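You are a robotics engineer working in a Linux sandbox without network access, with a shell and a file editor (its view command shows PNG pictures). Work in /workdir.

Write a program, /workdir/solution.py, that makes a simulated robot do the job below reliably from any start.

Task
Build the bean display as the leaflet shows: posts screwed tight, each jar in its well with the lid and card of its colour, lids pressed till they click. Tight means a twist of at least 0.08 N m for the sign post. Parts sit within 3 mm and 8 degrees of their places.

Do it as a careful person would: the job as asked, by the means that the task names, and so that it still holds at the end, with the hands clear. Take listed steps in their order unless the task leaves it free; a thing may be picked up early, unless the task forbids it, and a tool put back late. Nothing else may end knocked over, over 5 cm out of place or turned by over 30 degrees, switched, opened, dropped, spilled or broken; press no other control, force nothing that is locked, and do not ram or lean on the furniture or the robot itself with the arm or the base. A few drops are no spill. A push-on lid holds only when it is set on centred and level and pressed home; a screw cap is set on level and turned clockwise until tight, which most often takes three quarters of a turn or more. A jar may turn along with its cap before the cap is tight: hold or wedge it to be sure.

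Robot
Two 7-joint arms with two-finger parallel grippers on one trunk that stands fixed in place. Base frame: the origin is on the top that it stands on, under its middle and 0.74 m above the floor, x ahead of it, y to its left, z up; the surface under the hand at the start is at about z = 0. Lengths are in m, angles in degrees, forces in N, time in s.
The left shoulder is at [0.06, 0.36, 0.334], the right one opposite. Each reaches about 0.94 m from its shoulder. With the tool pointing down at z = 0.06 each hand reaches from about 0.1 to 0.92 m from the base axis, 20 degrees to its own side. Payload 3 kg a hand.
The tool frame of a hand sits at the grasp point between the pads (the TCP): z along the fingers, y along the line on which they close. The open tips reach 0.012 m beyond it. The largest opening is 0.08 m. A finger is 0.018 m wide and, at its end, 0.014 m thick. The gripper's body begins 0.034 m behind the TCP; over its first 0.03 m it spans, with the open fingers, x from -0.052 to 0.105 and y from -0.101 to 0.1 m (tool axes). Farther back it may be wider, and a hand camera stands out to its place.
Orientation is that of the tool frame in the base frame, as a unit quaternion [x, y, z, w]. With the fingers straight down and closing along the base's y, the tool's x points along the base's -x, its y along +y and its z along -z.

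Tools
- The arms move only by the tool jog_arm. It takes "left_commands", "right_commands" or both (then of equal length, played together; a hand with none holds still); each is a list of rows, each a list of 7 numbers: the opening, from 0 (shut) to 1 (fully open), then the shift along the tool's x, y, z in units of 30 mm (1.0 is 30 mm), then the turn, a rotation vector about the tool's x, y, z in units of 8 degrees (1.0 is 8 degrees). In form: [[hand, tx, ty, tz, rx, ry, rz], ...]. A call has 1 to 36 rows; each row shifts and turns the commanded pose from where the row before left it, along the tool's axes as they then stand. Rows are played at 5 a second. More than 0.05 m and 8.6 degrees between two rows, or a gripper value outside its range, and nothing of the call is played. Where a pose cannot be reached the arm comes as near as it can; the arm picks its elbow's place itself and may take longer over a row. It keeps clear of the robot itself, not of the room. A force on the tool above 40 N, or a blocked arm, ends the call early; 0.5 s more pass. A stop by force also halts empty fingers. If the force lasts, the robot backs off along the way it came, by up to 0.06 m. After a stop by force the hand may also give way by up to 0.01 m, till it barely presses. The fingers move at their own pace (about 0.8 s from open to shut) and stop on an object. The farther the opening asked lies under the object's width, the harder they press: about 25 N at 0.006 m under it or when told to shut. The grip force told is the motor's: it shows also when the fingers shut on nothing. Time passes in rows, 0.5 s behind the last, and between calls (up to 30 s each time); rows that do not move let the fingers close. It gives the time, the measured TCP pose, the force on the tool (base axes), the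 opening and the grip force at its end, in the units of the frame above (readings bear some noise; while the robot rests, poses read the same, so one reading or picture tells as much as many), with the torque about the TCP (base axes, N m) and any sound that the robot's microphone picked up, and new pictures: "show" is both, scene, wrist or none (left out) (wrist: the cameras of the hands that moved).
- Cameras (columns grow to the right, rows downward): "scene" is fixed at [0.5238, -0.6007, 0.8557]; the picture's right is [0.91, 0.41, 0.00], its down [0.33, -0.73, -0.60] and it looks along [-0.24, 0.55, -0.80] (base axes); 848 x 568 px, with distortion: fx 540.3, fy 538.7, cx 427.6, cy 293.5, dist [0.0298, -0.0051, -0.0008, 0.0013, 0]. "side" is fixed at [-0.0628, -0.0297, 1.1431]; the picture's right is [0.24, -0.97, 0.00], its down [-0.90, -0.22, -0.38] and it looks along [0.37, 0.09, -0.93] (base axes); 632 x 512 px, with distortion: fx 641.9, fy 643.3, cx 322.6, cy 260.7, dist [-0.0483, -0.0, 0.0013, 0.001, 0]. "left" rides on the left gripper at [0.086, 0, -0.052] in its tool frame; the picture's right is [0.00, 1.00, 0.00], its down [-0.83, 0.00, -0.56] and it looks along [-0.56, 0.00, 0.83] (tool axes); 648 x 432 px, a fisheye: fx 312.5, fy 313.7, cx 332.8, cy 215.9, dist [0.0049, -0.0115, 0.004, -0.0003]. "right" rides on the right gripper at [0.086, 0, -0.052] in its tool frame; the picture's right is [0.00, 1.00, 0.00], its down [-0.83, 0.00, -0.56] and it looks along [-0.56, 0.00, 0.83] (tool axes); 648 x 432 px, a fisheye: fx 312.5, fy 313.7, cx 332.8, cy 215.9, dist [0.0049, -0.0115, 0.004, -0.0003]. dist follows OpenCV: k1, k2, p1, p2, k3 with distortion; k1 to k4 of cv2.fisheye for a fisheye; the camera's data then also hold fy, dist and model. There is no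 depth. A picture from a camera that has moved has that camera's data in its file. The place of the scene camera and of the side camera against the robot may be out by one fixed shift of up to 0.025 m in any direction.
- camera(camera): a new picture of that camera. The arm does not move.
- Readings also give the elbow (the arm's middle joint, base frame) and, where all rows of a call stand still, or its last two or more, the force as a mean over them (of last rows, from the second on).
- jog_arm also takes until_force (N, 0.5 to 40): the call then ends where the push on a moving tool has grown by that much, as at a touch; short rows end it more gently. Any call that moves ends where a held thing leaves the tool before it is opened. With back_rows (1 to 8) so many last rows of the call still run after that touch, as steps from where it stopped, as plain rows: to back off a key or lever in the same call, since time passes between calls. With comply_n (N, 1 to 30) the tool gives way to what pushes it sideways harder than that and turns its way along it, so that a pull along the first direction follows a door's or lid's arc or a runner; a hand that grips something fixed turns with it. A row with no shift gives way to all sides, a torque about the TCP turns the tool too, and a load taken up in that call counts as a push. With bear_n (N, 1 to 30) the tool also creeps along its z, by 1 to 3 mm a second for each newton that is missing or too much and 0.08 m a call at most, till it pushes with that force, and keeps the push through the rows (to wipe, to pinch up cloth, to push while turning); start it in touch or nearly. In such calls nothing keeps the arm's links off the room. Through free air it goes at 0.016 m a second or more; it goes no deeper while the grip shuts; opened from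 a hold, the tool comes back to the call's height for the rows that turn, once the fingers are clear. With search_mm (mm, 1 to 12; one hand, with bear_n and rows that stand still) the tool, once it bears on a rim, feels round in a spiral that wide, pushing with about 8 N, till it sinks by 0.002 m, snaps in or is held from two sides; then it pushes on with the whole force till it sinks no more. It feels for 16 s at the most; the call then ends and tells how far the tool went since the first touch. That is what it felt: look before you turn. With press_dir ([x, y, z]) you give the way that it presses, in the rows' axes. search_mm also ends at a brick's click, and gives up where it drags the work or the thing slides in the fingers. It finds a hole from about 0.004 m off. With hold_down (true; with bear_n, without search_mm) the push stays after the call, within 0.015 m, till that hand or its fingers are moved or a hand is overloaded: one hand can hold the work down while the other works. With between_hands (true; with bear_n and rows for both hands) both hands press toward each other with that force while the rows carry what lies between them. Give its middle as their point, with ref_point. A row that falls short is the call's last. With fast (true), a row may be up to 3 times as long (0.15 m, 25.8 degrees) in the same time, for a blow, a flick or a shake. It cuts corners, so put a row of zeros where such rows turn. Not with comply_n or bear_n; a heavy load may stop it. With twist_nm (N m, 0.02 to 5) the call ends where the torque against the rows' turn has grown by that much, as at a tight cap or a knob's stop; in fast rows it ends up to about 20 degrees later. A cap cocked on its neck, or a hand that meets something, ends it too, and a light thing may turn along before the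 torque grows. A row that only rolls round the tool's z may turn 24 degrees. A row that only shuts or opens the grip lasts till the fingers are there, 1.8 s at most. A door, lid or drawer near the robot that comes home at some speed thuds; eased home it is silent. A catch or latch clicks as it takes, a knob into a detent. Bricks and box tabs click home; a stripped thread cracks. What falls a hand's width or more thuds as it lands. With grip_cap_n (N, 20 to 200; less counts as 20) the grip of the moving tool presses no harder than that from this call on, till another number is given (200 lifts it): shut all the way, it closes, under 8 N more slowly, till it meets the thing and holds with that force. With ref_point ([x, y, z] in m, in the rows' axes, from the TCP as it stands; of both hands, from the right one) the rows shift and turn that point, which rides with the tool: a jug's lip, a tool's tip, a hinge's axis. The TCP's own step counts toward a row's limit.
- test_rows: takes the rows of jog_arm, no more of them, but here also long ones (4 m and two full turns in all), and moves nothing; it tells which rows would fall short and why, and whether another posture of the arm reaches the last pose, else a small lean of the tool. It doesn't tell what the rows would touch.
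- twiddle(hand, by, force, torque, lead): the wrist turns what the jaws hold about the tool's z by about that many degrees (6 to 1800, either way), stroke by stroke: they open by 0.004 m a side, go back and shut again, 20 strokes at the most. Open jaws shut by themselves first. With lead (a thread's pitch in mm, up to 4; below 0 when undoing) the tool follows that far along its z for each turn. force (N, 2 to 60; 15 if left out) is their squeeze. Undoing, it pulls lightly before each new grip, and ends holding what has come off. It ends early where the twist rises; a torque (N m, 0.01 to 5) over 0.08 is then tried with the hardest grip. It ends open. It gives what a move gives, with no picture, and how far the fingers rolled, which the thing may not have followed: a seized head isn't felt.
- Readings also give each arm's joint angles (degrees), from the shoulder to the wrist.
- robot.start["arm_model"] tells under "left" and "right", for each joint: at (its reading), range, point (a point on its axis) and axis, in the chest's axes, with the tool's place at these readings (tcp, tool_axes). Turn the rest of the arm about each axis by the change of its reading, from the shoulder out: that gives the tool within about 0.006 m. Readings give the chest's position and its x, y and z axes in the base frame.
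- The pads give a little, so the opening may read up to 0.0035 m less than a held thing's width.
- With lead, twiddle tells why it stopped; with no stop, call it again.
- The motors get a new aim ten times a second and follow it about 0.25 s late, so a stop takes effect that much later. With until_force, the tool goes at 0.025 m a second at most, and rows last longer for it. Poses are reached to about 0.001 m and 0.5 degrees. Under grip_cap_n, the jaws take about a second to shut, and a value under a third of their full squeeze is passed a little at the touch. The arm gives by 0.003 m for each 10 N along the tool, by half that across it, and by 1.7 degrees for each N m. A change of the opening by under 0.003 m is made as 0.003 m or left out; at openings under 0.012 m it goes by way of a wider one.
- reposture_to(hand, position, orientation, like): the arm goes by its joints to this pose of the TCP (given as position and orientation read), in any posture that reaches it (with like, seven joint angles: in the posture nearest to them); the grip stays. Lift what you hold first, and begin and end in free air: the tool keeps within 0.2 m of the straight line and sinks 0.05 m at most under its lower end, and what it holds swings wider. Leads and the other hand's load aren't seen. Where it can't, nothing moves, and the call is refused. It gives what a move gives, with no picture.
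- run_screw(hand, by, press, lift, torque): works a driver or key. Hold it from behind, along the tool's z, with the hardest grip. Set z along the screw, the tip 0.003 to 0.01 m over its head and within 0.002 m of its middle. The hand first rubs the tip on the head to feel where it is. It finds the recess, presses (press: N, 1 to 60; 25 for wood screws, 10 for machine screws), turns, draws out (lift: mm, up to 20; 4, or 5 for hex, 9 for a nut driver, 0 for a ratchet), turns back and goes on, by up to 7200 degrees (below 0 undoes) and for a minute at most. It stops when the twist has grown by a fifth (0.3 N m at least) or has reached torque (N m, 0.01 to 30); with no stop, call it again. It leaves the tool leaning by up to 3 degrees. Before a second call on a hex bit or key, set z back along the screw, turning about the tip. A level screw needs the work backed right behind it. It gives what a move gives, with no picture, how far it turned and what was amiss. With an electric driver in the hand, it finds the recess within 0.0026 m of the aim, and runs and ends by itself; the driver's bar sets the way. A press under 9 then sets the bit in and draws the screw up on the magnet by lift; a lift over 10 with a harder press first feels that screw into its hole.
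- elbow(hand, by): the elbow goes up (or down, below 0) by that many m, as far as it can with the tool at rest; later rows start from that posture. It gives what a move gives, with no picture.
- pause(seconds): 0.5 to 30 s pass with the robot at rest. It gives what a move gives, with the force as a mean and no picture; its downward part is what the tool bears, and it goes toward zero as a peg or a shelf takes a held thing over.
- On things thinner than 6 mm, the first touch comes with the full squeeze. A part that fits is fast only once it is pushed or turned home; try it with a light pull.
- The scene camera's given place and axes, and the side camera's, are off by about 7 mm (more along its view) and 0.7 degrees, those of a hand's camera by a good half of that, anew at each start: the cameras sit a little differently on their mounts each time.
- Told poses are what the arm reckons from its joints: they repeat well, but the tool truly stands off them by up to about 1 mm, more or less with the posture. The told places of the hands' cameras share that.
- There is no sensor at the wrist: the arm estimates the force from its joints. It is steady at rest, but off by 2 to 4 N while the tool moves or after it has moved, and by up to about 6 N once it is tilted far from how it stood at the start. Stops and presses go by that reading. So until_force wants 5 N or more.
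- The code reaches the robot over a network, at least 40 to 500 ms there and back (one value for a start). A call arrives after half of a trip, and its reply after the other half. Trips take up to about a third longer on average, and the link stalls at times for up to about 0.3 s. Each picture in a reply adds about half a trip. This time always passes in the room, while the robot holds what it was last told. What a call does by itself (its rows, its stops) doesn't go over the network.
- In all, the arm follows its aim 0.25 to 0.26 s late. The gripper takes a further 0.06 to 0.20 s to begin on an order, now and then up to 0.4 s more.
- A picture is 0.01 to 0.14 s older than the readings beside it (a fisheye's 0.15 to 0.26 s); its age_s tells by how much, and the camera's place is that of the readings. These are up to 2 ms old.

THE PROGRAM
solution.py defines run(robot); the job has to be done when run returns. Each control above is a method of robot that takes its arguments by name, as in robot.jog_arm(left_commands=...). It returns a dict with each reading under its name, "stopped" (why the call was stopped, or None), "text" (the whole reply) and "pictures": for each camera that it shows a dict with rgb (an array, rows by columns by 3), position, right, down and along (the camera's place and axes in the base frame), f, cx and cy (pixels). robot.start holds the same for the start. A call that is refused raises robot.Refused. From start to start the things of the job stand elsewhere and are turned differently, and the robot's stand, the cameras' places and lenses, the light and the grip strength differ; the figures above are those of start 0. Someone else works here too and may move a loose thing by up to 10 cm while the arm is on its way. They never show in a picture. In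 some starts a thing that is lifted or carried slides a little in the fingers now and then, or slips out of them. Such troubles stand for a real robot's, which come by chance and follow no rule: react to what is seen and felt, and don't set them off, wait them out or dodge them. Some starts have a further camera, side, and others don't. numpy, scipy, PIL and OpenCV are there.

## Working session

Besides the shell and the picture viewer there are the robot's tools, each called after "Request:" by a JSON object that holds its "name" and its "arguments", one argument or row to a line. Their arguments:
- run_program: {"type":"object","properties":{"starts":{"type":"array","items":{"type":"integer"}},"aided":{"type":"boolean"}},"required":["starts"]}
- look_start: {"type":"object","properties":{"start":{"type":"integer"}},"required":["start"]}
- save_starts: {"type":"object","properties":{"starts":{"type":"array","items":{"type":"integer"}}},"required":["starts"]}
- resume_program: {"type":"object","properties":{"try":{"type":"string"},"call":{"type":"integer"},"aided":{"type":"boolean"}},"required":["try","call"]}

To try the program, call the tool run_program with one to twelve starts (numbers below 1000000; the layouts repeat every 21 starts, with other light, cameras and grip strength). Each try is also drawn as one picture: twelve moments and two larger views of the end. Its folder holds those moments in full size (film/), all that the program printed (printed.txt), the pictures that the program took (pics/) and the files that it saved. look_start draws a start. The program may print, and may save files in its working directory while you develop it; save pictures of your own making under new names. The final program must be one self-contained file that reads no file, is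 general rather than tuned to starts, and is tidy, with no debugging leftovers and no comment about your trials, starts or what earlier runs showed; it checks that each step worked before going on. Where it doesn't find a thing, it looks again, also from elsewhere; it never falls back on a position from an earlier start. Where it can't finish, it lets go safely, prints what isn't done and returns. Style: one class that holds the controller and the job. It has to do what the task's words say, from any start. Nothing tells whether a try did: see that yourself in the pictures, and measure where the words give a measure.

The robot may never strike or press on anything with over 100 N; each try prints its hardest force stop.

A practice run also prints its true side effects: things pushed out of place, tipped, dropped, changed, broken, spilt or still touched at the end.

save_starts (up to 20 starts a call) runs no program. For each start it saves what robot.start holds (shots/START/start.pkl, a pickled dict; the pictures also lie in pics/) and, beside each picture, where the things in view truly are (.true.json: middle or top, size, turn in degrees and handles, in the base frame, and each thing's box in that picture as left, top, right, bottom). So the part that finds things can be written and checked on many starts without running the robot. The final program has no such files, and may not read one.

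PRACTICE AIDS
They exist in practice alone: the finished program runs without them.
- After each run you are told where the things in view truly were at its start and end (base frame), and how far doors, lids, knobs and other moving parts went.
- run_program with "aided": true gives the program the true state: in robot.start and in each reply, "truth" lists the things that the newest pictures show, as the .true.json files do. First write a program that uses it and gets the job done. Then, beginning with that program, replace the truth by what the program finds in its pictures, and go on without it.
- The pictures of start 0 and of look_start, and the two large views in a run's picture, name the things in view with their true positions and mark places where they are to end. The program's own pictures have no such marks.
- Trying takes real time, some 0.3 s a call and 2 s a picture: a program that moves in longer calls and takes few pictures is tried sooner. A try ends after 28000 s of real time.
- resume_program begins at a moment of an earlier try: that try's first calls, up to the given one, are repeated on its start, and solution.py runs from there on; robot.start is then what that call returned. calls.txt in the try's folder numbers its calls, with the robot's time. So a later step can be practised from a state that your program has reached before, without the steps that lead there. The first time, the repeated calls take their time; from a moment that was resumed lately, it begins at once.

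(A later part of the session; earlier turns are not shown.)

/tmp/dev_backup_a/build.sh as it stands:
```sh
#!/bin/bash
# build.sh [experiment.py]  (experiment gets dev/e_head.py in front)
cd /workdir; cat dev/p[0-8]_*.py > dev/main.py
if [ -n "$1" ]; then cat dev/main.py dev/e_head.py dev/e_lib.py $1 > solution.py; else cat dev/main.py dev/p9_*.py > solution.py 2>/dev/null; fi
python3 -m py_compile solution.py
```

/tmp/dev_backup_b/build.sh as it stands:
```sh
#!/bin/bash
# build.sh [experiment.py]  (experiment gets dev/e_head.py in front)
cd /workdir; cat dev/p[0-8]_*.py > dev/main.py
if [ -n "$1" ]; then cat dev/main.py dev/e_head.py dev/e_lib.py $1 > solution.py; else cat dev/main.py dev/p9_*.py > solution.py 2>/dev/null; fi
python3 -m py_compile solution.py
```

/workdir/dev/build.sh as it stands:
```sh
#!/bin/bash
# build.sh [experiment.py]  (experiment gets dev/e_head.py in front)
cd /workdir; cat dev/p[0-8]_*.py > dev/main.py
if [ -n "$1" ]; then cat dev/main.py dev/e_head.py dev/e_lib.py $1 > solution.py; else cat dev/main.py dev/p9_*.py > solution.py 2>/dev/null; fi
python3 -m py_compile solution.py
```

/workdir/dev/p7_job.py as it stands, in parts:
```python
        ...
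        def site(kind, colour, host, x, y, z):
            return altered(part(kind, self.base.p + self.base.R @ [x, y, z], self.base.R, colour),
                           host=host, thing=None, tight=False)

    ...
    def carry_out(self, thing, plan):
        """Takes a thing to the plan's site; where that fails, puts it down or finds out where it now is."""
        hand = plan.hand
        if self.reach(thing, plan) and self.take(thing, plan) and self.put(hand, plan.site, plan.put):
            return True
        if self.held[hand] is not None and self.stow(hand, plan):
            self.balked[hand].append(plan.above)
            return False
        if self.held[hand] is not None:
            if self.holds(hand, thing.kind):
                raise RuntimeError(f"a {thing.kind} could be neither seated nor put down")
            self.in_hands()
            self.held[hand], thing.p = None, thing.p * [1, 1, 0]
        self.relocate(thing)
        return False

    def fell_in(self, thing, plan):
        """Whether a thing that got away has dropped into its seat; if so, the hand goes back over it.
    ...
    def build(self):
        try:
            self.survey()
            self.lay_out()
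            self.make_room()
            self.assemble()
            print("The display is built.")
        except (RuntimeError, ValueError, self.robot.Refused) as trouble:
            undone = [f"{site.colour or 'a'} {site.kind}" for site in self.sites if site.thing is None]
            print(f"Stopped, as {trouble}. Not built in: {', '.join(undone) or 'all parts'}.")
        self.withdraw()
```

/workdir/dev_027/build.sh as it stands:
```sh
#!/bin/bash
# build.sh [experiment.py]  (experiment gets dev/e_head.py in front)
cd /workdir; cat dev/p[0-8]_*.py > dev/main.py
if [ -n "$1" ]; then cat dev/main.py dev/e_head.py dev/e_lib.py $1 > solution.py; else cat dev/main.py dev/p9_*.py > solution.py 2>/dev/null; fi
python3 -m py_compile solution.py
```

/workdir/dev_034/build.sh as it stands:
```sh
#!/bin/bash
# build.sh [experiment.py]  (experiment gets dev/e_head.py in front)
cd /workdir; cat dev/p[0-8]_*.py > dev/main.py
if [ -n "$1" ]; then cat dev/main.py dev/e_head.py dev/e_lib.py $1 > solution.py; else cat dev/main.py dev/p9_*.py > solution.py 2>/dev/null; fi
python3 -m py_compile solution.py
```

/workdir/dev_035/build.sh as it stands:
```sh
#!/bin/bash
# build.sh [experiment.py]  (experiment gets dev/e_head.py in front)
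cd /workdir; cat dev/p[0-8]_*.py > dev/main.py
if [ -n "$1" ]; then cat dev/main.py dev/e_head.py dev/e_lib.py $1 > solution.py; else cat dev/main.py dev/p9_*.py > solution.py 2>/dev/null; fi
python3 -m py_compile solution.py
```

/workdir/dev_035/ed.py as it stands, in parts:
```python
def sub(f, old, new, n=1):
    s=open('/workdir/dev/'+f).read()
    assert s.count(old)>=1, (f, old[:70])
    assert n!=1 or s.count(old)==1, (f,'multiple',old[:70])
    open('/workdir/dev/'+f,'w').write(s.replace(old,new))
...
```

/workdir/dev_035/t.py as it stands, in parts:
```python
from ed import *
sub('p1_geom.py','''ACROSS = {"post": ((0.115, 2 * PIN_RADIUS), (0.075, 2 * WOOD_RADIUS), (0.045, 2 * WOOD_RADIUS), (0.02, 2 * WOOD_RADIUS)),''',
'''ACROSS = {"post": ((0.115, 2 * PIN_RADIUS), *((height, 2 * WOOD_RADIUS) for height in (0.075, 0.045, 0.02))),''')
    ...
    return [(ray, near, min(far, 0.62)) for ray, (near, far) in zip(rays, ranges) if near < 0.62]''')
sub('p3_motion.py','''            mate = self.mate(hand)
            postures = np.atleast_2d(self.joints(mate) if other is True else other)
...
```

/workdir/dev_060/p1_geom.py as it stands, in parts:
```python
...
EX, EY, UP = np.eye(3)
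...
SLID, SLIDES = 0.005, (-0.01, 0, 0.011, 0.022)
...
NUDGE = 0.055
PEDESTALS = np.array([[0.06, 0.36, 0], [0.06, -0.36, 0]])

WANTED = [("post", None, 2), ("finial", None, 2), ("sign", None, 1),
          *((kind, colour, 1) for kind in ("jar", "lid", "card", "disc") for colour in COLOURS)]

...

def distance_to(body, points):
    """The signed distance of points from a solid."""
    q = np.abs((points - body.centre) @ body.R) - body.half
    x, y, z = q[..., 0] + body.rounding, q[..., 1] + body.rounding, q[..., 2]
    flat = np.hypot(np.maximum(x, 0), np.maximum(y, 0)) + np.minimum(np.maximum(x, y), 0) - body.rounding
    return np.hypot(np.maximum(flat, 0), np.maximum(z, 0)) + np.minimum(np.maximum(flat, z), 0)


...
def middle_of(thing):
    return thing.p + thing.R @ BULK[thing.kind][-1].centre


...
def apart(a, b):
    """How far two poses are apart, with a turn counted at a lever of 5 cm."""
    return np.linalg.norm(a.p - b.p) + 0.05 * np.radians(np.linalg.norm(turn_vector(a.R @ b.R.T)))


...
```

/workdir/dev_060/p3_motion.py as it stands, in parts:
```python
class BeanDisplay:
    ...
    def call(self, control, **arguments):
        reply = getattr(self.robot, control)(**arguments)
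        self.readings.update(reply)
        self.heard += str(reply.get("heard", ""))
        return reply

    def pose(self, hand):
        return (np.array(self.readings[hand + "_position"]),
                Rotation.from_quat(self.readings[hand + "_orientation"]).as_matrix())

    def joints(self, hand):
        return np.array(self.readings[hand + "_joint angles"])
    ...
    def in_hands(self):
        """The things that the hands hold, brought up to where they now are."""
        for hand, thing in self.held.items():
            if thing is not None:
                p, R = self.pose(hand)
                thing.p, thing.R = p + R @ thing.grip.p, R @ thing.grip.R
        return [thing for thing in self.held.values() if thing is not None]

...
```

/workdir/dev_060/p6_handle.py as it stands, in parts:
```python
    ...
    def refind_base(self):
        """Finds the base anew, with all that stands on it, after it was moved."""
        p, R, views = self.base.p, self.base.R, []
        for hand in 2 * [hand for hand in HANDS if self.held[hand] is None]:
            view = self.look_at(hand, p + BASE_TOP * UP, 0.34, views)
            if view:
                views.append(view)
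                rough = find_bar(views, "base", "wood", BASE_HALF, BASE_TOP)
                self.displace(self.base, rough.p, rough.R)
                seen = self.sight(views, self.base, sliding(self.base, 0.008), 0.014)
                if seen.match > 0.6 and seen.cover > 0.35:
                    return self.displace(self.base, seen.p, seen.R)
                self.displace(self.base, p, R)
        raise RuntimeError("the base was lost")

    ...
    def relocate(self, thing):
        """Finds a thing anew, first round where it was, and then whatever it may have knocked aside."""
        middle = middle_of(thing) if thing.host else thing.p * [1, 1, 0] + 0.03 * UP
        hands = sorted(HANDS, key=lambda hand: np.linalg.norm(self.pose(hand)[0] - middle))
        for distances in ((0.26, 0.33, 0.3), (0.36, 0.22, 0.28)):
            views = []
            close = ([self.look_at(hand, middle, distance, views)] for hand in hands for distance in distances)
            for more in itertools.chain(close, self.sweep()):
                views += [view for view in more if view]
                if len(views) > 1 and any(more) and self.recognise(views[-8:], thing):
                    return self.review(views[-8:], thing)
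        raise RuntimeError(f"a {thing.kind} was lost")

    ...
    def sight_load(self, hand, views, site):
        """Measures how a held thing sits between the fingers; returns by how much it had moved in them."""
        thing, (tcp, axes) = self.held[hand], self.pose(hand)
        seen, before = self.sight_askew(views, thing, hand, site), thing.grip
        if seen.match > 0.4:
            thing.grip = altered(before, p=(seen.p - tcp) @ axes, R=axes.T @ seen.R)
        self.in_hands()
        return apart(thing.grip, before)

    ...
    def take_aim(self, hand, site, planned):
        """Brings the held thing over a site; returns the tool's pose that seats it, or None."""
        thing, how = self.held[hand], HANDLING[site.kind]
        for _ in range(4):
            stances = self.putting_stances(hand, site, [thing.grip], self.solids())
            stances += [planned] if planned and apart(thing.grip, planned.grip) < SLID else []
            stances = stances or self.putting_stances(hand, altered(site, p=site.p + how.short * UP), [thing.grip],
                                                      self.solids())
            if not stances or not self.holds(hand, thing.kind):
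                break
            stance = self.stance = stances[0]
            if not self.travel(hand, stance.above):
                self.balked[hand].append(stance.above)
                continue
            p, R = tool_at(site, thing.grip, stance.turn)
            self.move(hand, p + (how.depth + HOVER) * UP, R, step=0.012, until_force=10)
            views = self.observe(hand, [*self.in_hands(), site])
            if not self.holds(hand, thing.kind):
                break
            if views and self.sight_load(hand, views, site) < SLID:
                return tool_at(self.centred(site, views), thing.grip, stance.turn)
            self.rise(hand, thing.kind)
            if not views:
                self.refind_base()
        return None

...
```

View /workdir/runs/060_start137/film.png

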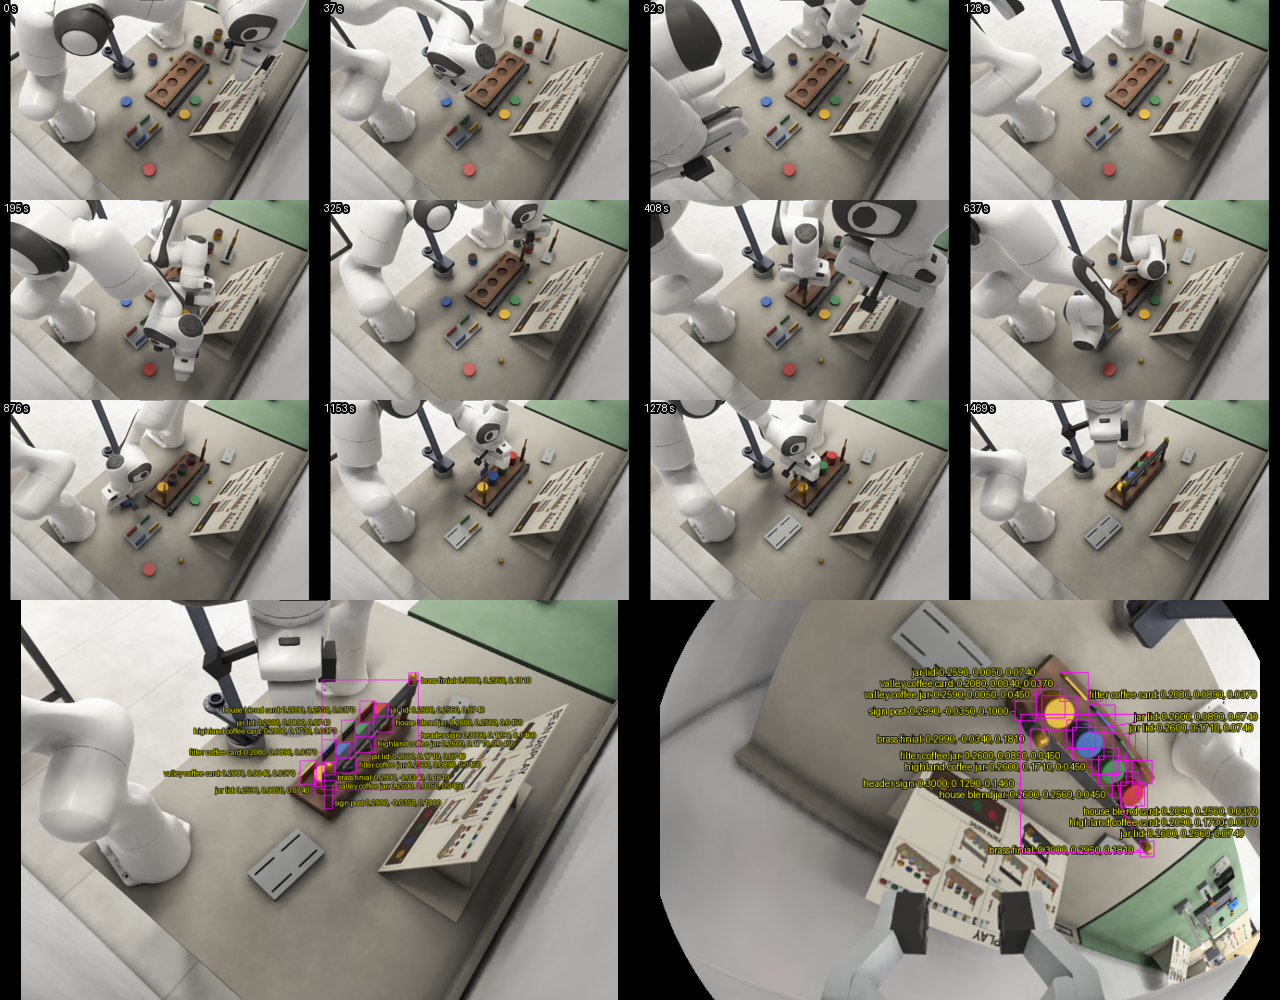

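```bash
cd /workdir; cat runs/0[3-5]*/log.txt | grep -h "^   \[[0-9]*\] \(jog_arm\|reposture_to\|twiddle\)" | sed 's/^   \[[0-9]*\] //; s/ \[.*//; s/[0-9.]\+/N/g; s/left\b/H/; s/right\b/H/g; s/(left hand)/(H hand)/' | sort | uniq -c | sort -rn | cut -c1-220; cat runs/0[3-5]*/log.txt | grep -h "heard" | sed 's/.*heard//' | sort | uniq -c; grep -l "limit\|above\|exceed" runs/04[4]*/log.txt runs/050*/log.txt runs/053*/log.txt runs/034*/log.txt
```

```text
    879 jog_arm H stopped in row N (H hand): FORCE
    270 twiddle H the twist at the wrist rose to the torque asked for
     98 jog_arm H stopped in row N (H hand): it sank and bears again, or is held from two sides
     18 jog_arm H stopped in row N (H hand): the force on the tool passed its limit at N N (the readings are from after the stop)
     10 jog_arm H stopped in row N (H hand): the held thing left the tool
     10 jog_arm H stopped in row N (H hand): the held thing H the tool
      5 reposture_to H stopped (H hand): the held thing left the tool
      3 reposture_to H stopped (H hand): the arm was blocked (arm near the robot's body)
      2 reposture_to H stopped (H hand): the held thing H the tool
      1 jog_arm H stopped in row N (H hand): the arm was blocked (hand on something outside)
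      1 jog_arm H stopped in row N (H hand): the arm was blocked (arm near the robot's body)
    274  snap
     38  thud
      3  thud, thud
     11 ': 'snap'}
```

```bash
cd /workdir; grep -B3 "passed its limit\|was blocked" runs/0[3-5]*/log.txt | grep -v "^runs/04[1-9]_start\(104\|107\|109\|110\|13\)\|^runs/058" | sed 's/runs\///; s/log.txt//; s/(the readings are from after the stop)//' | cut -c1-230 | tail -70
```

```text
032_start62/-   [296] lower True off [-0.3  0.9  1.3] F [ 0.1 -0.5 -1.2] w 0.0515
032_start62/-      #72 track_base base m0.62 c0.21 d[ 0.7 -0.5  0. ] r[0.   0.   0.03]
032_start62/-      #72 seen_in v2 m0.78 c0.96 d[ 0.1  0.2 -0.1] r0.4 lean0.5 TRUE[-0.1 -1.5 -0.2] t1
032_start62/:   [299] jog_arm right stopped in row 6 (right hand): the force on the tool passed its limit at 48 N  [259.3 -93.7  74.4] [-1.3 -2.4  4.1]
--
033_start67/--- ckpt 298 == red lid [ 126.  -576.4    0. ] -> [261.1 -29.   66. ] right pitch 0 grip [ 0.   0.  14.5] cost 4.9 t=805 cpu=130
033_start67/-   [304] REFUSED reposture_to it found no way there; nothing moved right [ -10.76   20.06  -77.89  163.91 -119.68  -22.71 -176.19] [ 0.13 -0.58  0.08] from [ 39.8 -19.8   0.2  69.8   0.   85.1   0.2] [   1.6   -8.1  -
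033_start67/-   [305] REFUSED reposture_to it found no way there; nothing moved right [ -10.76   20.06  -77.89  163.91 -119.68  -22.71 -176.19] [ 0.13 -0.58  0.08] from [ 39.8 -19.8   0.2  69.8   0.   85.1   0.2] [  -4.9    5.3  -
033_start67/:   [306] reposture_to right stopped (right hand): the arm was blocked (arm near the robot's body) [ 217.4 -607.1   82.5] [-0.3  0.3  0.2]
033_start67/:   [307] reposture_to right stopped (right hand): the arm was blocked (arm near the robot's body) [ 216.8 -606.4   81.8] [-0.6  0.7 -0.5]
033_start67/:   [308] reposture_to right stopped (right hand): the arm was blocked (arm near the robot's body) [ 213.  -607.8   81.1] [-0.4  0.1  0. ]
--
--
--
--
--
--
--
--
--
--
--
--
--
--
--
--
051_start110/--- ckpt 764 SHOVE from [ 283.8 -514.2    2. ] 89.0 tilt 0.0 TRUE[ 0.2  0.2 -0. ]
051_start110/-  stroke right pitch 28 43 of 43 by [-322.7 -179.1    0. ] turn 91.0 cost -35.2 [-114.   10.   71.  161.   -2.   43.   20.]
051_start110/-      #27 confirms green card m0.98 c0.70 d[ 0.2 -0.   0. ] r[-0.    0.   -0.06]
051_start110/:   [771] jog_arm right stopped in row 3 (right hand): the force on the tool passed its limit at 40 N  [ 283.8 -516.9   19.5] [ 0.3  0.9 -3.2]
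--
051_start110/--- ckpt 797 SHOVE from [ 281.7 -515.6    2. ] 89.0 tilt 0.0 TRUE[ 0.3 -1.4 -0. ]
051_start110/-  stroke right pitch 28 30 of 43 by [-190.6 -177.8    0. ] turn 91.0 cost -25.2 [-115.   10.   71.  161.   -2.   43. -160.]
051_start110/-      #34 confirms green card m1.00 c0.79 d[-0.6 -0.4  0. ] r[-0.    0.   -0.24]
051_start110/:   [805] jog_arm right stopped in row 3 (right hand): the force on the tool passed its limit at 40 N  [ 280.8 -518.8   19.2] [ 0.  -0.9 -0.7]
--
052_start113/-      #67 confirms red card m1.00 c1.00 d[-0.1 -0.7  0. ] r[-0.   -0.   -0.06]
052_start113/-   [354] jog_arm right stopped in row 4 (right hand): FORCE [  18.6 -149.5   16.3] [-0.8  1.2 -1.4]
052_start113/-  [360] rubbed tcp [ -39.1 -149.2   16.3] F [ 3.1 -0.3 10.8] w 0.0161 grip 0.0
052_start113/:   [363] jog_arm right stopped in row 11 (right hand): the arm was blocked (arm near the robot's body) [ -40.3 -149.6   64.1] [-0.3  0.1 -0.2]
--
```

```bash
cd /workdir/dev; python3 - <<'E'
from ed import sub
sub('p3_motion.py','''        self.heard += str(reply.get("heard", ""))
        return reply
''','''        self.heard += str(reply.get("heard", ""))
        if any(mishap in str(reply["stopped"]) for mishap in MISHAPS):
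            self.report(", with the ".join([reply["stopped"].split(";")[0], *map(name_of, self.in_hands())]))
        return reply

    def report(self, news):
        print(f"{self.readings['clock']:.0f} s: {news}")
''')
sub('p1_geom.py','''PEDESTALS = np.array([[0.06, 0.36, 0], [0.06, -0.36, 0]])
''','''PEDESTALS = np.array([[0.06, 0.36, 0], [0.06, -0.36, 0]])
# The robot's words for the stops that were not asked for.
MISHAPS = ("passed its limit", "was blocked", "left the tool")
''')
sub('p1_geom.py','''def distance_to(body, points):''','''def name_of(thing):
    return f"{thing.colour or ''} {thing.kind}".strip()


def distance_to(body, points):''')
sub('p6_handle.py','''        self.in_hands()
        return apart(thing.grip, before)
''','''        self.in_hands()
        slid = apart(thing.grip, before) >= SLID
        if slid:
            self.report(f"the {name_of(thing)} has slid in the fingers")
        return slid
''')
sub('p6_handle.py','''"""Measures how a held thing sits between the fingers; returns by how much it had moved in them."""''','''"""Measures how a held thing sits between the fingers; whether it had slid in them."""''')
sub('p6_handle.py','''if views and self.sight_load(hand, views, site) < SLID:''','''if views and not self.sight_load(hand, views, site):''')
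sub('p6_handle.py','''        middle = middle_of(thing) if thing.host else thing.p * [1, 1, 0] + 0.03 * UP
''','''        self.report(f"looking for the {name_of(thing)}")
        middle = middle_of(thing) if thing.host else thing.p * [1, 1, 0] + 0.03 * UP
''')
sub('p6_handle.py','''raise RuntimeError(f"a {thing.kind} was lost")''','''raise RuntimeError(f"the {name_of(thing)} was lost")''')
sub('p6_handle.py','''        p, R, views = self.base.p, self.base.R, []
''','''        self.report("looking for the base")
        p, R, views = self.base.p, self.base.R, []
''')
sub('p7_job.py','''f"a {thing.kind} could be neither seated nor put down"''','''f"the {name_of(thing)} could be neither seated nor put down"''')
sub('p7_job.py','''            print("The display is built.")
''','''            self.report("the display is built")
''')
sub('p7_job.py','''            undone = [f"{site.colour or 'a'} {site.kind}" for site in self.sites if site.thing is None]
            print(f"Stopped, as {trouble}. Not built in: {', '.join(undone) or 'all parts'}.")
''','''            undone = [name_of(site) for site in self.sites if site.thing is None]
            self.report(f"stopped, as {trouble}; not built in: {', '.join(undone) or 'all parts'}")
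''')
E
grep -n "sight_load" *.py | grep -v "^main\|^exp"; grep -n "in_hands()" p*.py
```

```text
e3.py:7:        s=b.sight_load(h,[v,w]);tcp,axes=b.pose(h)
e_head.py:41:        if who=='sight_load': who=f.f_back.f_code.co_name
p6_handle.py:145:    def sight_load(self, hand, views, site):
p6_handle.py:254:            if views and not self.sight_load(hand, views, site):
p6_handle.py:295:            self.sight_load(hand, views, site)
p3_motion.py:36:            self.report(", with the ".join([reply["stopped"].split(";")[0], *map(name_of, self.in_hands())]))
p4_look.py:83:        solids = self.bulks([self.base]) + [piece for thing in self.in_hands() for piece in bulk_of(thing, 0.003)]
p6_handle.py:6:        return self.bulks([thing]) + [piece for other in self.in_hands() if other is not thing
p6_handle.py:151:        self.in_hands()
p6_handle.py:215:        self.in_hands()
p6_handle.py:251:            views = self.observe(hand, [*self.in_hands(), site])
p6_handle.py:293:        views = self.observe(hand, [*self.in_hands(), site])
p7_job.py:304:            self.in_hands()
```

```bash
cd /workdir; dev/build.sh; awk 'length>120' solution.py | wc -l; diff solution_060.py solution.py | grep -c '^>' ; cp solution.py solution_061.py; mkdir -p dev_061; cp dev/p[0-9]_*.py dev_061/
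```

```text
0
24
```

Request:
{"name": "run_program", "arguments": {
  "starts": [142,143,144,145,146,147,148,149,150,151,152]
}}

```text
start 142: the program ran to its end; ended at 1440 s after 635 calls; force stops 0; side effects: none; picture: runs/061_start142/film.png
truly, at the start (base frame, m): house blend jar middle [0.17, 0.256, 0.031], turned -122.0 degrees; house blend card middle [0.351, -0.505, 0.028], turned -89.0 degrees; highland coffee jar middle [0.093, -0.111, 0.031], turned -126.0 degrees; highland coffee card middle [0.349, -0.425, 0.028], turned -89.0 degrees; filter coffee jar middle [0.218, 0.086, 0.031], turned -147.0 degrees; filter coffee card middle [0.407, -0.504, 0.028], turned -89.0 degrees; valley coffee jar middle [0.087, 0.053, 0.031], turned 84.0 degrees; valley coffee card middle [0.405, -0.424, 0.028], turned -89.0 degrees; brass finial middle [0.396, -0.18, 0.013], turned -76.0 degrees; brass finial middle [0.455, -0.107, 0.013], turned -56.0 degrees; header sign middle [0.358, -0.17, 0.023], turned -90.0 degrees; jar lid middle [0.242, -0.558, 0.008], turned -174.0 degrees; jar lid middle [0.412, -0.332, 0.008], turned -86.0 degrees; jar lid middle [0.251, -0.428, 0.008], turned -15.0 degrees; jar lid middle [0.382, -0.622, 0.008], turned -175.0 degrees; sign post middle [0.43, 0.057, 0.09], turned -96.0 degrees
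truly, at the end (base frame, m): house blend jar middle [0.262, -0.031, 0.045], turned -164.0 degrees; house blend card middle [0.211, -0.032, 0.037], turned -88.0 degrees; highland coffee jar middle [0.265, -0.115, 0.045], turned -64.0 degrees; highland coffee card middle [0.215, -0.117, 0.037], turned 93.0 degrees; filter coffee jar middle [0.27, -0.198, 0.045], turned -175.0 degrees; filter coffee card middle [0.219, -0.2, 0.037], turned 93.0 degrees; valley coffee jar middle [0.273, -0.282, 0.045], turned -134.0 degrees; valley coffee card middle [0.225, -0.285, 0.037], turned -87.0 degrees; brass finial middle [0.316, -0.319, 0.181], turned 46.0 degrees; brass finial middle [0.301, 0.01, 0.181], turned 51.0 degrees; header sign middle [0.308, -0.155, 0.146], turned 93.0 degrees; jar lid middle [0.262, -0.031, 0.074], turned 54.0 degrees; jar lid middle [0.265, -0.115, 0.074], turned -68.0 degrees; jar lid middle [0.27, -0.198, 0.074], turned 47.0 degrees; jar lid middle [0.273, -0.282, 0.074], turned -82.0 degrees; sign post middle [0.316, -0.319, 0.1], turned -126.0 degrees
150 s: looking for the base
468 s: looking for the yellow jar
1280 s: the sign has slid in the fingers
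1430 s: the display is built

start 143: the program ran to its end; ended at 1426 s after 583 calls; force stops 0; side effects: none; picture: runs/061_start143/film.png
truly, at the start (base frame, m): house blend jar middle [0.286, 0.271, 0.031], turned 128.0 degrees; house blend card middle [0.261, -0.351, 0.028], turned -88.0 degrees; highland coffee jar middle [0.542, 0.294, 0.031], turned 151.0 degrees; highland coffee card middle [0.259, -0.271, 0.028], turned -88.0 degrees; filter coffee jar middle [0.131, 0.071, 0.031], turned -125.0 degrees; filter coffee card middle [0.317, -0.35, 0.028], turned -88.0 degrees; valley coffee jar middle [0.195, 0.23, 0.031], turned 57.0 degrees; valley coffee card middle [0.315, -0.27, 0.028], turned -88.0 degrees; brass finial middle [0.447, 0.065, 0.013], turned -65.0 degrees; brass finial middle [0.274, 0.424, 0.013], turned 25.0 degrees; header sign middle [0.367, -0.01, 0.023], turned -86.0 degrees; jar lid middle [0.457, -0.378, 0.008], turned 6.0 degrees; jar lid middle [0.441, 0.155, 0.008], turned 93.0 degrees; jar lid middle [0.166, -0.264, 0.008], turned 33.0 degrees; jar lid middle [0.448, -0.216, 0.008], turned 2.0 degrees; sign post middle [0.412, 0.321, 0.09], turned -87.0 degrees
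truly, at the end (base frame, m): house blend jar middle [0.259, 0.104, 0.045], turned 53.0 degrees; house blend card middle [0.206, 0.103, 0.037], turned 90.0 degrees; highland coffee jar middle [0.257, 0.021, 0.045], turned 106.0 degrees; highland coffee card middle [0.206, 0.02, 0.037], turned 90.0 degrees; filter coffee jar middle [0.257, -0.063, 0.045], turned -153.0 degrees; filter coffee card middle [0.206, -0.065, 0.037], turned -90.0 degrees; valley coffee jar middle [0.257, -0.147, 0.045], turned 145.0 degrees; valley coffee card middle [0.205, -0.147, 0.037], turned 90.0 degrees; brass finial middle [0.296, -0.187, 0.181], turned -6.0 degrees; brass finial middle [0.297, 0.142, 0.181], turned -6.0 degrees; header sign middle [0.296, -0.023, 0.146], turned -90.0 degrees; jar lid middle [0.259, 0.104, 0.074], turned 81.0 degrees; jar lid middle [0.257, 0.021, 0.074], turned 78.0 degrees; jar lid middle [0.257, -0.063, 0.074], turned 108.0 degrees; jar lid middle [0.257, -0.147, 0.074], turned 106.0 degrees; sign post middle [0.296, -0.188, 0.1], turned -138.0 degrees
1164 s: the green card has slid in the fingers
1419 s: the display is built

start 144: the program ran to its end; ended at 1465 s after 588 calls; force stops 0; side effects: none; picture: runs/061_start144/film.png
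truly, at the start (base frame, m): house blend jar middle [0.14, 0.176, 0.031], turned -15.0 degrees; house blend card middle [0.328, -0.454, 0.028], turned -92.0 degrees; highland coffee jar middle [0.493, 0.327, 0.031], turned 127.0 degrees; highland coffee card middle [0.33, -0.374, 0.028], turned -92.0 degrees; filter coffee jar middle [0.451, 0.116, 0.031], turned -111.0 degrees; filter coffee card middle [0.384, -0.455, 0.028], turned -92.0 degrees; valley coffee jar middle [0.242, 0.32, 0.031], turned -136.0 degrees; valley coffee card middle [0.386, -0.375, 0.028], turned -92.0 degrees; brass finial middle [0.403, -0.168, 0.013], turned -47.0 degrees; brass finial middle [0.514, 0.182, 0.013], turned 161.0 degrees; header sign middle [0.358, -0.07, 0.023], turned -90.0 degrees; jar lid middle [0.468, -0.492, 0.008], turned 121.0 degrees; jar lid middle [0.459, -0.086, 0.008], turned 61.0 degrees; jar lid middle [0.094, -0.081, 0.008], turned 164.0 degrees; jar lid middle [0.415, -0.233, 0.008], turned 84.0 degrees; sign post middle [0.277, 0.234, 0.09], turned -56.0 degrees
truly, at the end (base frame, m): house blend jar middle [0.26, 0.059, 0.045], turned -75.0 degrees; house blend card middle [0.208, 0.058, 0.037], turned 90.0 degrees; highland coffee jar middle [0.259, -0.027, 0.045], turned 68.0 degrees; highland coffee card middle [0.208, -0.026, 0.037], turned -90.0 degrees; filter coffee jar middle [0.26, -0.11, 0.045], turned -126.0 degrees; filter coffee card middle [0.208, -0.11, 0.037], turned 90.0 degrees; valley coffee jar middle [0.261, -0.194, 0.045], turned 13.0 degrees; valley coffee card middle [0.208, -0.195, 0.037], turned -90.0 degrees; brass finial middle [0.299, 0.097, 0.181], turned -2.0 degrees; brass finial middle [0.3, -0.233, 0.181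], turned 145.0 degrees; header sign middle [0.3, -0.068, 0.146], turned -90.0 degrees; jar lid middle [0.26, 0.059, 0.074], turned -74.0 degrees; jar lid middle [0.259, -0.027, 0.074], turned 92.0 degrees; jar lid middle [0.26, -0.11, 0.074], turned -137.0 degrees; jar lid middle [0.261, -0.194, 0.074], turned -156.0 degrees; sign post middle [0.298, 0.097, 0.1], turned -55.0 degrees
1454 s: the display is built

start 145: the program ran to its end; ended at 1422 s after 601 calls; force stops 0; side effects: none; picture: runs/061_start145/film.png
truly, at the start (base frame, m): house blend jar middle [0.455, 0.442, 0.031], turned -170.0 degrees; house blend card middle [0.323, -0.331, 0.028], turned -85.0 degrees; highland coffee jar middle [0.435, 0.076, 0.031], turned -96.0 degrees; highland coffee card middle [0.317, -0.252, 0.028], turned -85.0 degrees; filter coffee jar middle [0.282, 0.457, 0.031], turned 78.0 degrees; filter coffee card middle [0.379, -0.327, 0.028], turned -85.0 degrees; valley coffee jar middle [0.257, 0.329, 0.031], turned -68.0 degrees; valley coffee card middle [0.372, -0.247, 0.028], turned -85.0 degrees; brass finial middle [0.377, 0.384, 0.013], turned -11.0 degrees; brass finial middle [0.15, 0.215, 0.013], turned -34.0 degrees; header sign middle [0.351, 0.048, 0.023], turned -90.0 degrees; jar lid middle [0.427, -0.001, 0.008], turned 78.0 degrees; jar lid middle [0.465, -0.236, 0.008], turned -109.0 degrees; jar lid middle [0.474, -0.105, 0.008], turned -102.0 degrees; sign post middle [0.444, 0.356, 0.09], turned -87.0 degrees; sign post middle [0.447, 0.296, 0.09], turned -87.0 degrees
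truly, at the end (base frame, m): house blend jar middle [0.259, 0.156, 0.045], turned 108.0 degrees; house blend card middle [0.207, 0.157, 0.037], turned 90.0 degrees; highland coffee jar middle [0.26, 0.072, 0.045], turned -141.0 degrees; highland coffee card middle [0.208, 0.073, 0.037], turned -90.0 degrees; filter coffee jar middle [0.259, -0.012, 0.045], turned 49.0 degrees; filter coffee card middle [0.208, -0.011, 0.037], turned 90.0 degrees; valley coffee jar middle [0.259, -0.094, 0.045], turned 146.0 degrees; valley coffee card middle [0.208, -0.095, 0.037], turned -90.0 degrees; brass finial middle [0.299, -0.134, 0.181], turned -132.0 degrees; brass finial middle [0.299, 0.195, 0.181], turned -49.0 degrees; header sign middle [0.299, 0.03, 0.146], turned -90.0 degrees; jar lid middle [0.259, 0.156, 0.074], turned -109.0 degrees; jar lid middle [0.26, 0.072, 0.074], turned 63.0 degrees; jar lid middle [0.26, -0.012, 0.074], turned -137.0 degrees; jar lid middle [0.259, -0.094, 0.074], turned 80.0 degrees; sign post middle [0.299, -0.135, 0.1], turned -146.0 degrees
524 s: looking for the yellow jar
1415 s: the display is built

start 146: the program ran to its end; ended at 1513 s after 600 calls; force stops 0; side effects: none; picture: runs/061_start146/film.png
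truly, at the start (base frame, m): house blend jar middle [0.113, 0.159, 0.031], turned 83.0 degrees; house blend card middle [0.25, -0.345, 0.028], turned -96.0 degrees; highland coffee jar middle [0.306, 0.513, 0.031], turned -30.0 degrees; highland coffee card middle [0.258, -0.265, 0.028], turned -96.0 degrees; filter coffee jar middle [0.183, 0.292, 0.031], turned -20.0 degrees; filter coffee card middle [0.306, -0.35, 0.028], turned -96.0 degrees; valley coffee jar middle [0.263, 0.42, 0.031], turned 37.0 degrees; valley coffee card middle [0.314, -0.271, 0.028], turned -96.0 degrees; brass finial middle [0.405, 0.183, 0.013], turned -33.0 degrees; brass finial middle [0.427, -0.077, 0.013], turned -3.0 degrees; header sign middle [0.358, 0.03, 0.023], turned -90.0 degrees; jar lid middle [0.035, -0.202, 0.008], turned 139.0 degrees; jar lid middle [0.433, 0.089, 0.008], turned -132.0 degrees; jar lid middle [0.564, -0.309, 0.008], turned 176.0 degrees; jar lid middle [0.397, -0.234, 0.008], turned 130.0 degrees; sign post middle [0.377, 0.334, 0.09], turned -111.0 degrees
truly, at the end (base frame, m): house blend jar middle [0.26, 0.155, 0.045], turned 99.0 degrees; house blend card middle [0.208, 0.156, 0.037], turned 90.0 degrees; highland coffee jar middle [0.258, 0.073, 0.045], turned -120.0 degrees; highland coffee card middle [0.209, 0.072, 0.037], turned 90.0 degrees; filter coffee jar middle [0.257, -0.013, 0.045], turned 85.0 degrees; filter coffee card middle [0.207, -0.013, 0.037], turned 90.0 degrees; valley coffee jar middle [0.257, -0.096, 0.045], turned -158.0 degrees; valley coffee card middle [0.207, -0.095, 0.037], turned 90.0 degrees; brass finial middle [0.298, -0.136, 0.181], turned -78.0 degrees; brass finial middle [0.299, 0.195, 0.181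], turned -119.0 degrees; header sign middle [0.298, 0.03, 0.146], turned -90.0 degrees; jar lid middle [0.26, 0.155, 0.074], turned 4.0 degrees; jar lid middle [0.258, 0.073, 0.074], turned -162.0 degrees; jar lid middle [0.257, -0.013, 0.074], turned -125.0 degrees; jar lid middle [0.257, -0.096, 0.074], turned 146.0 degrees; sign post middle [0.298, -0.135, 0.1], turned -134.0 degrees
1504 s: the display is built

start 147: the program ran to its end; ended at 1400 s after 598 calls; force stops 0; side effects: none; picture: runs/061_start147/film.png
truly, at the start (base frame, m): house blend jar middle [0.485, 0.402, 0.031], turned -29.0 degrees; house blend card middle [0.324, -0.301, 0.028], turned -81.0 degrees; highland coffee jar middle [0.268, 0.289, 0.031], turned -107.0 degrees; highland coffee card middle [0.312, -0.222, 0.028], turned -81.0 degrees; filter coffee jar middle [0.125, 0.231, 0.031], turned 135.0 degrees; filter coffee card middle [0.379, -0.293, 0.028], turned -81.0 degrees; valley coffee jar middle [0.26, 0.372, 0.031], turned 139.0 degrees; valley coffee card middle [0.367, -0.214, 0.028], turned -81.0 degrees; brass finial middle [0.446, -0.16, 0.013], turned 174.0 degrees; brass finial middle [0.038, 0.186, 0.013], turned 157.0 degrees; header sign middle [0.368, 0.029, 0.023], turned -93.0 degrees; jar lid middle [0.185, -0.341, 0.008], turned 98.0 degrees; jar lid middle [0.552, 0.317, 0.008], turned 25.0 degrees; jar lid middle [0.505, -0.338, 0.008], turned -21.0 degrees; jar lid middle [0.448, -0.092, 0.008], turned -93.0 degrees; sign post middle [0.381, 0.325, 0.09], turned -82.0 degrees
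truly, at the end (base frame, m): house blend jar middle [0.259, 0.156, 0.045], turned -89.0 degrees; house blend card middle [0.208, 0.156, 0.037], turned -90.0 degrees; highland coffee jar middle [0.26, 0.072, 0.045], turned -121.0 degrees; highland coffee card middle [0.207, 0.072, 0.037], turned -90.0 degrees; filter coffee jar middle [0.259, -0.012, 0.045], turned -152.0 degrees; filter coffee card middle [0.207, -0.011, 0.037], turned 90.0 degrees; valley coffee jar middle [0.259, -0.097, 0.045], turned -161.0 degrees; valley coffee card middle [0.207, -0.095, 0.037], turned -91.0 degrees; brass finial middle [0.299, 0.195, 0.181], turned -141.0 degrees; brass finial middle [0.298, -0.135, 0.181], turned 126.0 degrees; header sign middle [0.299, 0.03, 0.146], turned -90.0 degrees; jar lid middle [0.259, 0.156, 0.074], turned -53.0 degrees; jar lid middle [0.26, 0.072, 0.074], turned -20.0 degrees; jar lid middle [0.259, -0.012, 0.074], turned 38.0 degrees; jar lid middle [0.259, -0.097, 0.074], turned 102.0 degrees; sign post middle [0.299, 0.195, 0.1], turned -69.0 degrees
1394 s: the display is built

start 148: the program ran to its end; ended at 1645 s after 612 calls; force stops 0; side effects: none; picture: runs/061_start148/film.png
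truly, at the start (base frame, m): house blend jar middle [0.422, -0.103, 0.031], turned -26.0 degrees; house blend card middle [0.327, -0.455, 0.028], turned -90.0 degrees; highland coffee jar middle [0.132, -0.091, 0.031], turned 37.0 degrees; highland coffee card middle [0.327, -0.375, 0.028], turned -90.0 degrees; filter coffee jar middle [0.09, 0.108, 0.031], turned 43.0 degrees; filter coffee card middle [0.383, -0.455, 0.028], turned -90.0 degrees; valley coffee jar middle [0.591, 0.149, 0.031], turned 179.0 degrees; valley coffee card middle [0.383, -0.375, 0.028], turned -90.0 degrees; brass finial middle [0.133, 0.207, 0.013], turned 75.0 degrees; brass finial middle [0.086, 0.021, 0.013], turned 157.0 degrees; header sign middle [0.355, -0.104, 0.023], turned -89.0 degrees; jar lid middle [0.246, -0.377, 0.008], turned -133.0 degrees; jar lid middle [0.446, -0.408, 0.008], turned 89.0 degrees; jar lid middle [0.462, -0.512, 0.008], turned 10.0 degrees; jar lid middle [0.42, -0.247, 0.008], turned 63.0 degrees; sign post middle [0.428, 0.061, 0.09], turned -102.0 degrees
truly, at the end (base frame, m): house blend jar middle [0.259, 0.005, 0.045], turned 18.0 degrees; house blend card middle [0.207, 0.005, 0.037], turned -90.0 degrees; highland coffee jar middle [0.258, -0.079, 0.045], turned 36.0 degrees; highland coffee card middle [0.208, -0.078, 0.037], turned -90.0 degrees; filter coffee jar middle [0.257, -0.163, 0.045], turned 56.0 degrees; filter coffee card middle [0.208, -0.163, 0.037], turned 90.0 degrees; valley coffee jar middle [0.259, -0.248, 0.045], turned -16.0 degrees; valley coffee card middle [0.207, -0.247, 0.037], turned -90.0 degrees; brass finial middle [0.299, 0.044, 0.181], turned 30.0 degrees; brass finial middle [0.298, -0.285,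 0.181], turned 143.0 degrees; header sign middle [0.298, -0.12, 0.146], turned -90.0 degrees; jar lid middle [0.259, 0.005, 0.074], turned -42.0 degrees; jar lid middle [0.258, -0.079, 0.074], turned 149.0 degrees; jar lid middle [0.257, -0.163, 0.074], turned 81.0 degrees; jar lid middle [0.259, -0.248, 0.074], turned 33.0 degrees; sign post middle [0.298, 0.045, 0.1], turned -114.0 degrees
1636 s: the display is built

start 149: the program ran to its end; ended at 1498 s after 625 calls; force stops 0; side effects: none; picture: runs/061_start149/film.png
truly, at the start (base frame, m): house blend jar middle [0.51, 0.16, 0.031], turned 0.0 degrees; house blend card middle [0.299, -0.505, 0.028], turned -75.0 degrees; highland coffee jar middle [0.063, 0.108, 0.031], turned 153.0 degrees; highland coffee card middle [0.278, -0.428, 0.028], turned -75.0 degrees; filter coffee jar middle [0.413, 0.147, 0.031], turned -180.0 degrees; filter coffee card middle [0.353, -0.49, 0.028], turned -75.0 degrees; valley coffee jar middle [0.148, 0.074, 0.031], turned -145.0 degrees; valley coffee card middle [0.332, -0.413, 0.028], turned -75.0 degrees; brass finial middle [0.425, 0.046, 0.013], turned 9.0 degrees; brass finial middle [0.419, -0.267, 0.013], turned -172.0 degrees; header sign middle [0.368, -0.161, 0.023], turned -91.0 degrees; jar lid middle [0.14, -0.529, 0.008], turned -155.0 degrees; jar lid middle [0.44, -0.097, 0.008], turned -94.0 degrees; jar lid middle [0.458, -0.419, 0.008], turned 8.0 degrees; jar lid middle [0.463, -0.505, 0.008], turned -5.0 degrees; sign post middle [0.314, 0.158, 0.09], turned -89.0 degrees
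truly, at the end (base frame, m): house blend jar middle [0.264, -0.028, 0.045], turned 18.0 degrees; house blend card middle [0.214, -0.03, 0.037], turned -87.0 degrees; highland coffee jar middle [0.269, -0.111, 0.045], turned 141.0 degrees; highland coffee card middle [0.218, -0.113, 0.037], turned -88.0 degrees; filter coffee jar middle [0.271, -0.196, 0.045], turned 138.0 degrees; filter coffee card middle [0.221, -0.196, 0.037], turned 92.0 degrees; valley coffee jar middle [0.275, -0.278, 0.045], turned 86.0 degrees; valley coffee card middle [0.226, -0.282, 0.037], turned 93.0 degrees; brass finial middle [0.317, -0.316, 0.181], turned -18.0 degrees; brass finial middle [0.303, 0.014, 0.181], turned -49.0 degrees; header sign middle [0.31, -0.152, 0.146], turned -87.0 degrees; jar lid middle [0.264, -0.028, 0.074], turned 74.0 degrees; jar lid middle [0.269, -0.111, 0.074], turned -107.0 degrees; jar lid middle [0.271, -0.196, 0.074], turned 25.0 degrees; jar lid middle [0.275, -0.278, 0.074], turned 95.0 degrees; sign post middle [0.303, 0.014, 0.1], turned -98.0 degrees
149 s: looking for the base
566 s: stopped in row 11 (left hand): the held thing left the tool, with the yellow jar
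566 s: looking for the yellow jar
1486 s: the display is built

start 150: the program ran to its end; ended at 1848 s after 704 calls; force stops 0; side effects: none; picture: runs/061_start150/film.png
truly, at the start (base frame, m): house blend jar middle [0.389, 0.049, 0.031], turned -150.0 degrees; house blend card middle [0.289, -0.499, 0.028], turned -96.0 degrees; highland coffee jar middle [0.178, 0.257, 0.031], turned 179.0 degrees; highland coffee card middle [0.297, -0.42, 0.028], turned -96.0 degrees; filter coffee jar middle [0.032, 0.211, 0.031], turned 51.0 degrees; filter coffee card middle [0.344, -0.505, 0.028], turned -96.0 degrees; valley coffee jar middle [0.008, 0.099, 0.031], turned 118.0 degrees; valley coffee card middle [0.352, -0.425, 0.028], turned -96.0 degrees; brass finial middle [0.094, -0.082, 0.013], turned -1.0 degrees; brass finial middle [0.281, 0.349, 0.013], turned -133.0 degrees; header sign middle [0.314, -0.123, 0.023], turned -91.0 degrees; jar lid middle [0.199, -0.506, 0.008], turned -163.0 degrees; jar lid middle [0.379, -0.038, 0.008], turned -160.0 degrees; jar lid middle [0.195, -0.382, 0.008], turned -24.0 degrees; jar lid middle [0.376, -0.329, 0.008], turned 12.0 degrees; sign post middle [0.262, 0.187, 0.09], turned -84.0 degrees
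truly, at the end (base frame, m): house blend jar middle [0.228, -0.015, 0.045], turned -107.0 degrees; house blend card middle [0.176, -0.011, 0.037], turned 88.0 degrees; highland coffee jar middle [0.224, -0.098, 0.045], turned -108.0 degrees; highland coffee card middle [0.173, -0.096, 0.037], turned 88.0 degrees; filter coffee jar middle [0.221, -0.182, 0.045], turned 169.0 degrees; filter coffee card middle [0.169, -0.179, 0.037], turned 88.0 degrees; valley coffee jar middle [0.219, -0.265, 0.045], turned 161.0 degrees; valley coffee card middle [0.166, -0.262, 0.037], turned -92.0 degrees; brass finial middle [0.256, -0.306, 0.181], turned 86.0 degrees; brass finial middle [0.269, 0.024, 0.181], turned 120.0 degrees; header sign middle [0.262, -0.142, 0.146], turned -92.0 degrees; jar lid middle [0.228, -0.015, 0.074], turned 119.0 degrees; jar lid middle [0.224, -0.098, 0.074], turned -177.0 degrees; jar lid middle [0.221, -0.182, 0.074], turned -57.0 degrees; jar lid middle [0.219, -0.265, 0.074], turned 100.0 degrees; sign post middle [0.269, 0.024, 0.1], turned -89.0 degrees
224 s: looking for the base
554 s: looking for the yellow jar
614 s: looking for the yellow jar
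1836 s: the display is built

start 151: the program ran to its end; ended at 1462 s after 658 calls; force stops 0; side effects: none; picture: runs/061_start151/film.png
truly, at the start (base frame, m): house blend jar middle [0.388, 0.266, 0.031], turned -125.0 degrees; house blend card middle [0.279, -0.522, 0.028], turned -90.0 degrees; highland coffee jar middle [0.106, 0.063, 0.031], turned 131.0 degrees; highland coffee card middle [0.278, -0.442, 0.028], turned -90.0 degrees; filter coffee jar middle [0.071, 0.203, 0.031], turned 0.0 degrees; filter coffee card middle [0.335, -0.521, 0.028], turned -90.0 degrees; valley coffee jar middle [0.229, 0.081, 0.031], turned 61.0 degrees; valley coffee card middle [0.334, -0.441, 0.028], turned -90.0 degrees; brass finial middle [0.398, -0.398, 0.013], turned 176.0 degrees; brass finial middle [0.468, -0.003, 0.013], turned 31.0 degrees; header sign middle [0.358, -0.178, 0.023], turned -89.0 degrees; jar lid middle [0.127, -0.576, 0.008], turned -1.0 degrees; jar lid middle [0.458, -0.159, 0.008], turned -16.0 degrees; jar lid middle [0.462, -0.499, 0.008], turned 139.0 degrees; jar lid middle [0.438, -0.247, 0.008], turned -120.0 degrees; sign post middle [0.366, 0.115, 0.09], turned -74.0 degrees
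truly, at the end (base frame, m): house blend jar middle [0.263, -0.027, 0.045], turned -10.0 degrees; house blend card middle [0.213, -0.031, 0.037], turned -88.0 degrees; highland coffee jar middle [0.267, -0.113, 0.045], turned 162.0 degrees; highland coffee card middle [0.216, -0.114, 0.037], turned -88.0 degrees; filter coffee jar middle [0.27, -0.196, 0.045], turned 92.0 degrees; filter coffee card middle [0.219, -0.199, 0.037], turned 92.0 degrees; valley coffee jar middle [0.274, -0.281, 0.045], turned -86.0 degrees; valley coffee card middle [0.223, -0.282, 0.037], turned 92.0 degrees; brass finial middle [0.302, 0.012, 0.181], turned 74.0 degrees; brass finial middle [0.315, -0.317, 0.181], turned -27.0 degrees; header sign middle [0.308, -0.154, 0.146], turned 92.0 degrees; jar lid middle [0.263, -0.027, 0.074], turned -15.0 degrees; jar lid middle [0.267, -0.113, 0.074], turned -29.0 degrees; jar lid middle [0.27, -0.196, 0.074], turned -158.0 degrees; jar lid middle [0.274, -0.281, 0.074], turned 32.0 degrees; sign post middle [0.315, -0.317, 0.1], turned -111.0 degrees
152 s: looking for the base
647 s: looking for the red jar
1453 s: the display is built

start 152: the program ran to its end; ended at 1681 s after 655 calls; force stops 0; side effects: none; picture: runs/061_start152/film.png
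truly, at the start (base frame, m): house blend jar middle [0.113, 0.106, 0.031], turned 15.0 degrees; house blend card middle [0.328, -0.49, 0.028], turned -91.0 degrees; highland coffee jar middle [0.238, 0.091, 0.031], turned 140.0 degrees; highland coffee card middle [0.329, -0.41, 0.028], turned -91.0 degrees; filter coffee jar middle [0.421, -0.105, 0.031], turned 0.0 degrees; filter coffee card middle [0.384, -0.491, 0.028], turned -91.0 degrees; valley coffee jar middle [0.267, 0.244, 0.031], turned 79.0 degrees; valley coffee card middle [0.385, -0.411, 0.028], turned -91.0 degrees; brass finial middle [0.461, 0.111, 0.013], turned 179.0 degrees; brass finial middle [0.093, -0.103, 0.013], turned -45.0 degrees; header sign middle [0.354, -0.161, 0.023], turned -91.0 degrees; jar lid middle [0.274, -0.603, 0.008], turned -99.0 degrees; jar lid middle [0.445, -0.003, 0.008], turned 51.0 degrees; jar lid middle [0.112, -0.225, 0.008], turned -66.0 degrees; jar lid middle [0.451, -0.282, 0.008], turned -21.0 degrees; sign post middle [0.398, 0.145, 0.09], turned -90.0 degrees
truly, at the end (base frame, m): house blend jar middle [0.261, -0.022, 0.045], turned -74.0 degrees; house blend card middle [0.211, -0.023, 0.037], turned -88.0 degrees; highland coffee jar middle [0.263, -0.104, 0.045], turned 125.0 degrees; highland coffee card middle [0.213, -0.106, 0.037], turned 91.0 degrees; filter coffee jar middle [0.266, -0.188, 0.045], turned -29.0 degrees; filter coffee card middle [0.214, -0.19, 0.037], turned 92.0 degrees; valley coffee jar middle [0.269, -0.274, 0.045], turned -145.0 degrees; valley coffee card middle [0.216, -0.274, 0.037], turned -89.0 degrees; brass finial middle [0.3, 0.019, 0.181], turned 121.0 degrees; brass finial middle [0.309, -0.312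, 0.181], turned 77.0 degrees; header sign middle [0.304, -0.146, 0.146], turned -88.0 degrees; jar lid middle [0.261, -0.022, 0.074], turned -23.0 degrees; jar lid middle [0.263, -0.104, 0.074], turned 38.0 degrees; jar lid middle [0.266, -0.188, 0.074], turned -49.0 degrees; jar lid middle [0.269, -0.274, 0.074], turned -65.0 degrees; sign post middle [0.308, -0.311, 0.1], turned -144.0 degrees
222 s: looking for the base
1404 s: the red card has slid in the fingers
1422 s: the red card has slid in the fingers
1460 s: the red card has slid in the fingers
1670 s: the display is built
```

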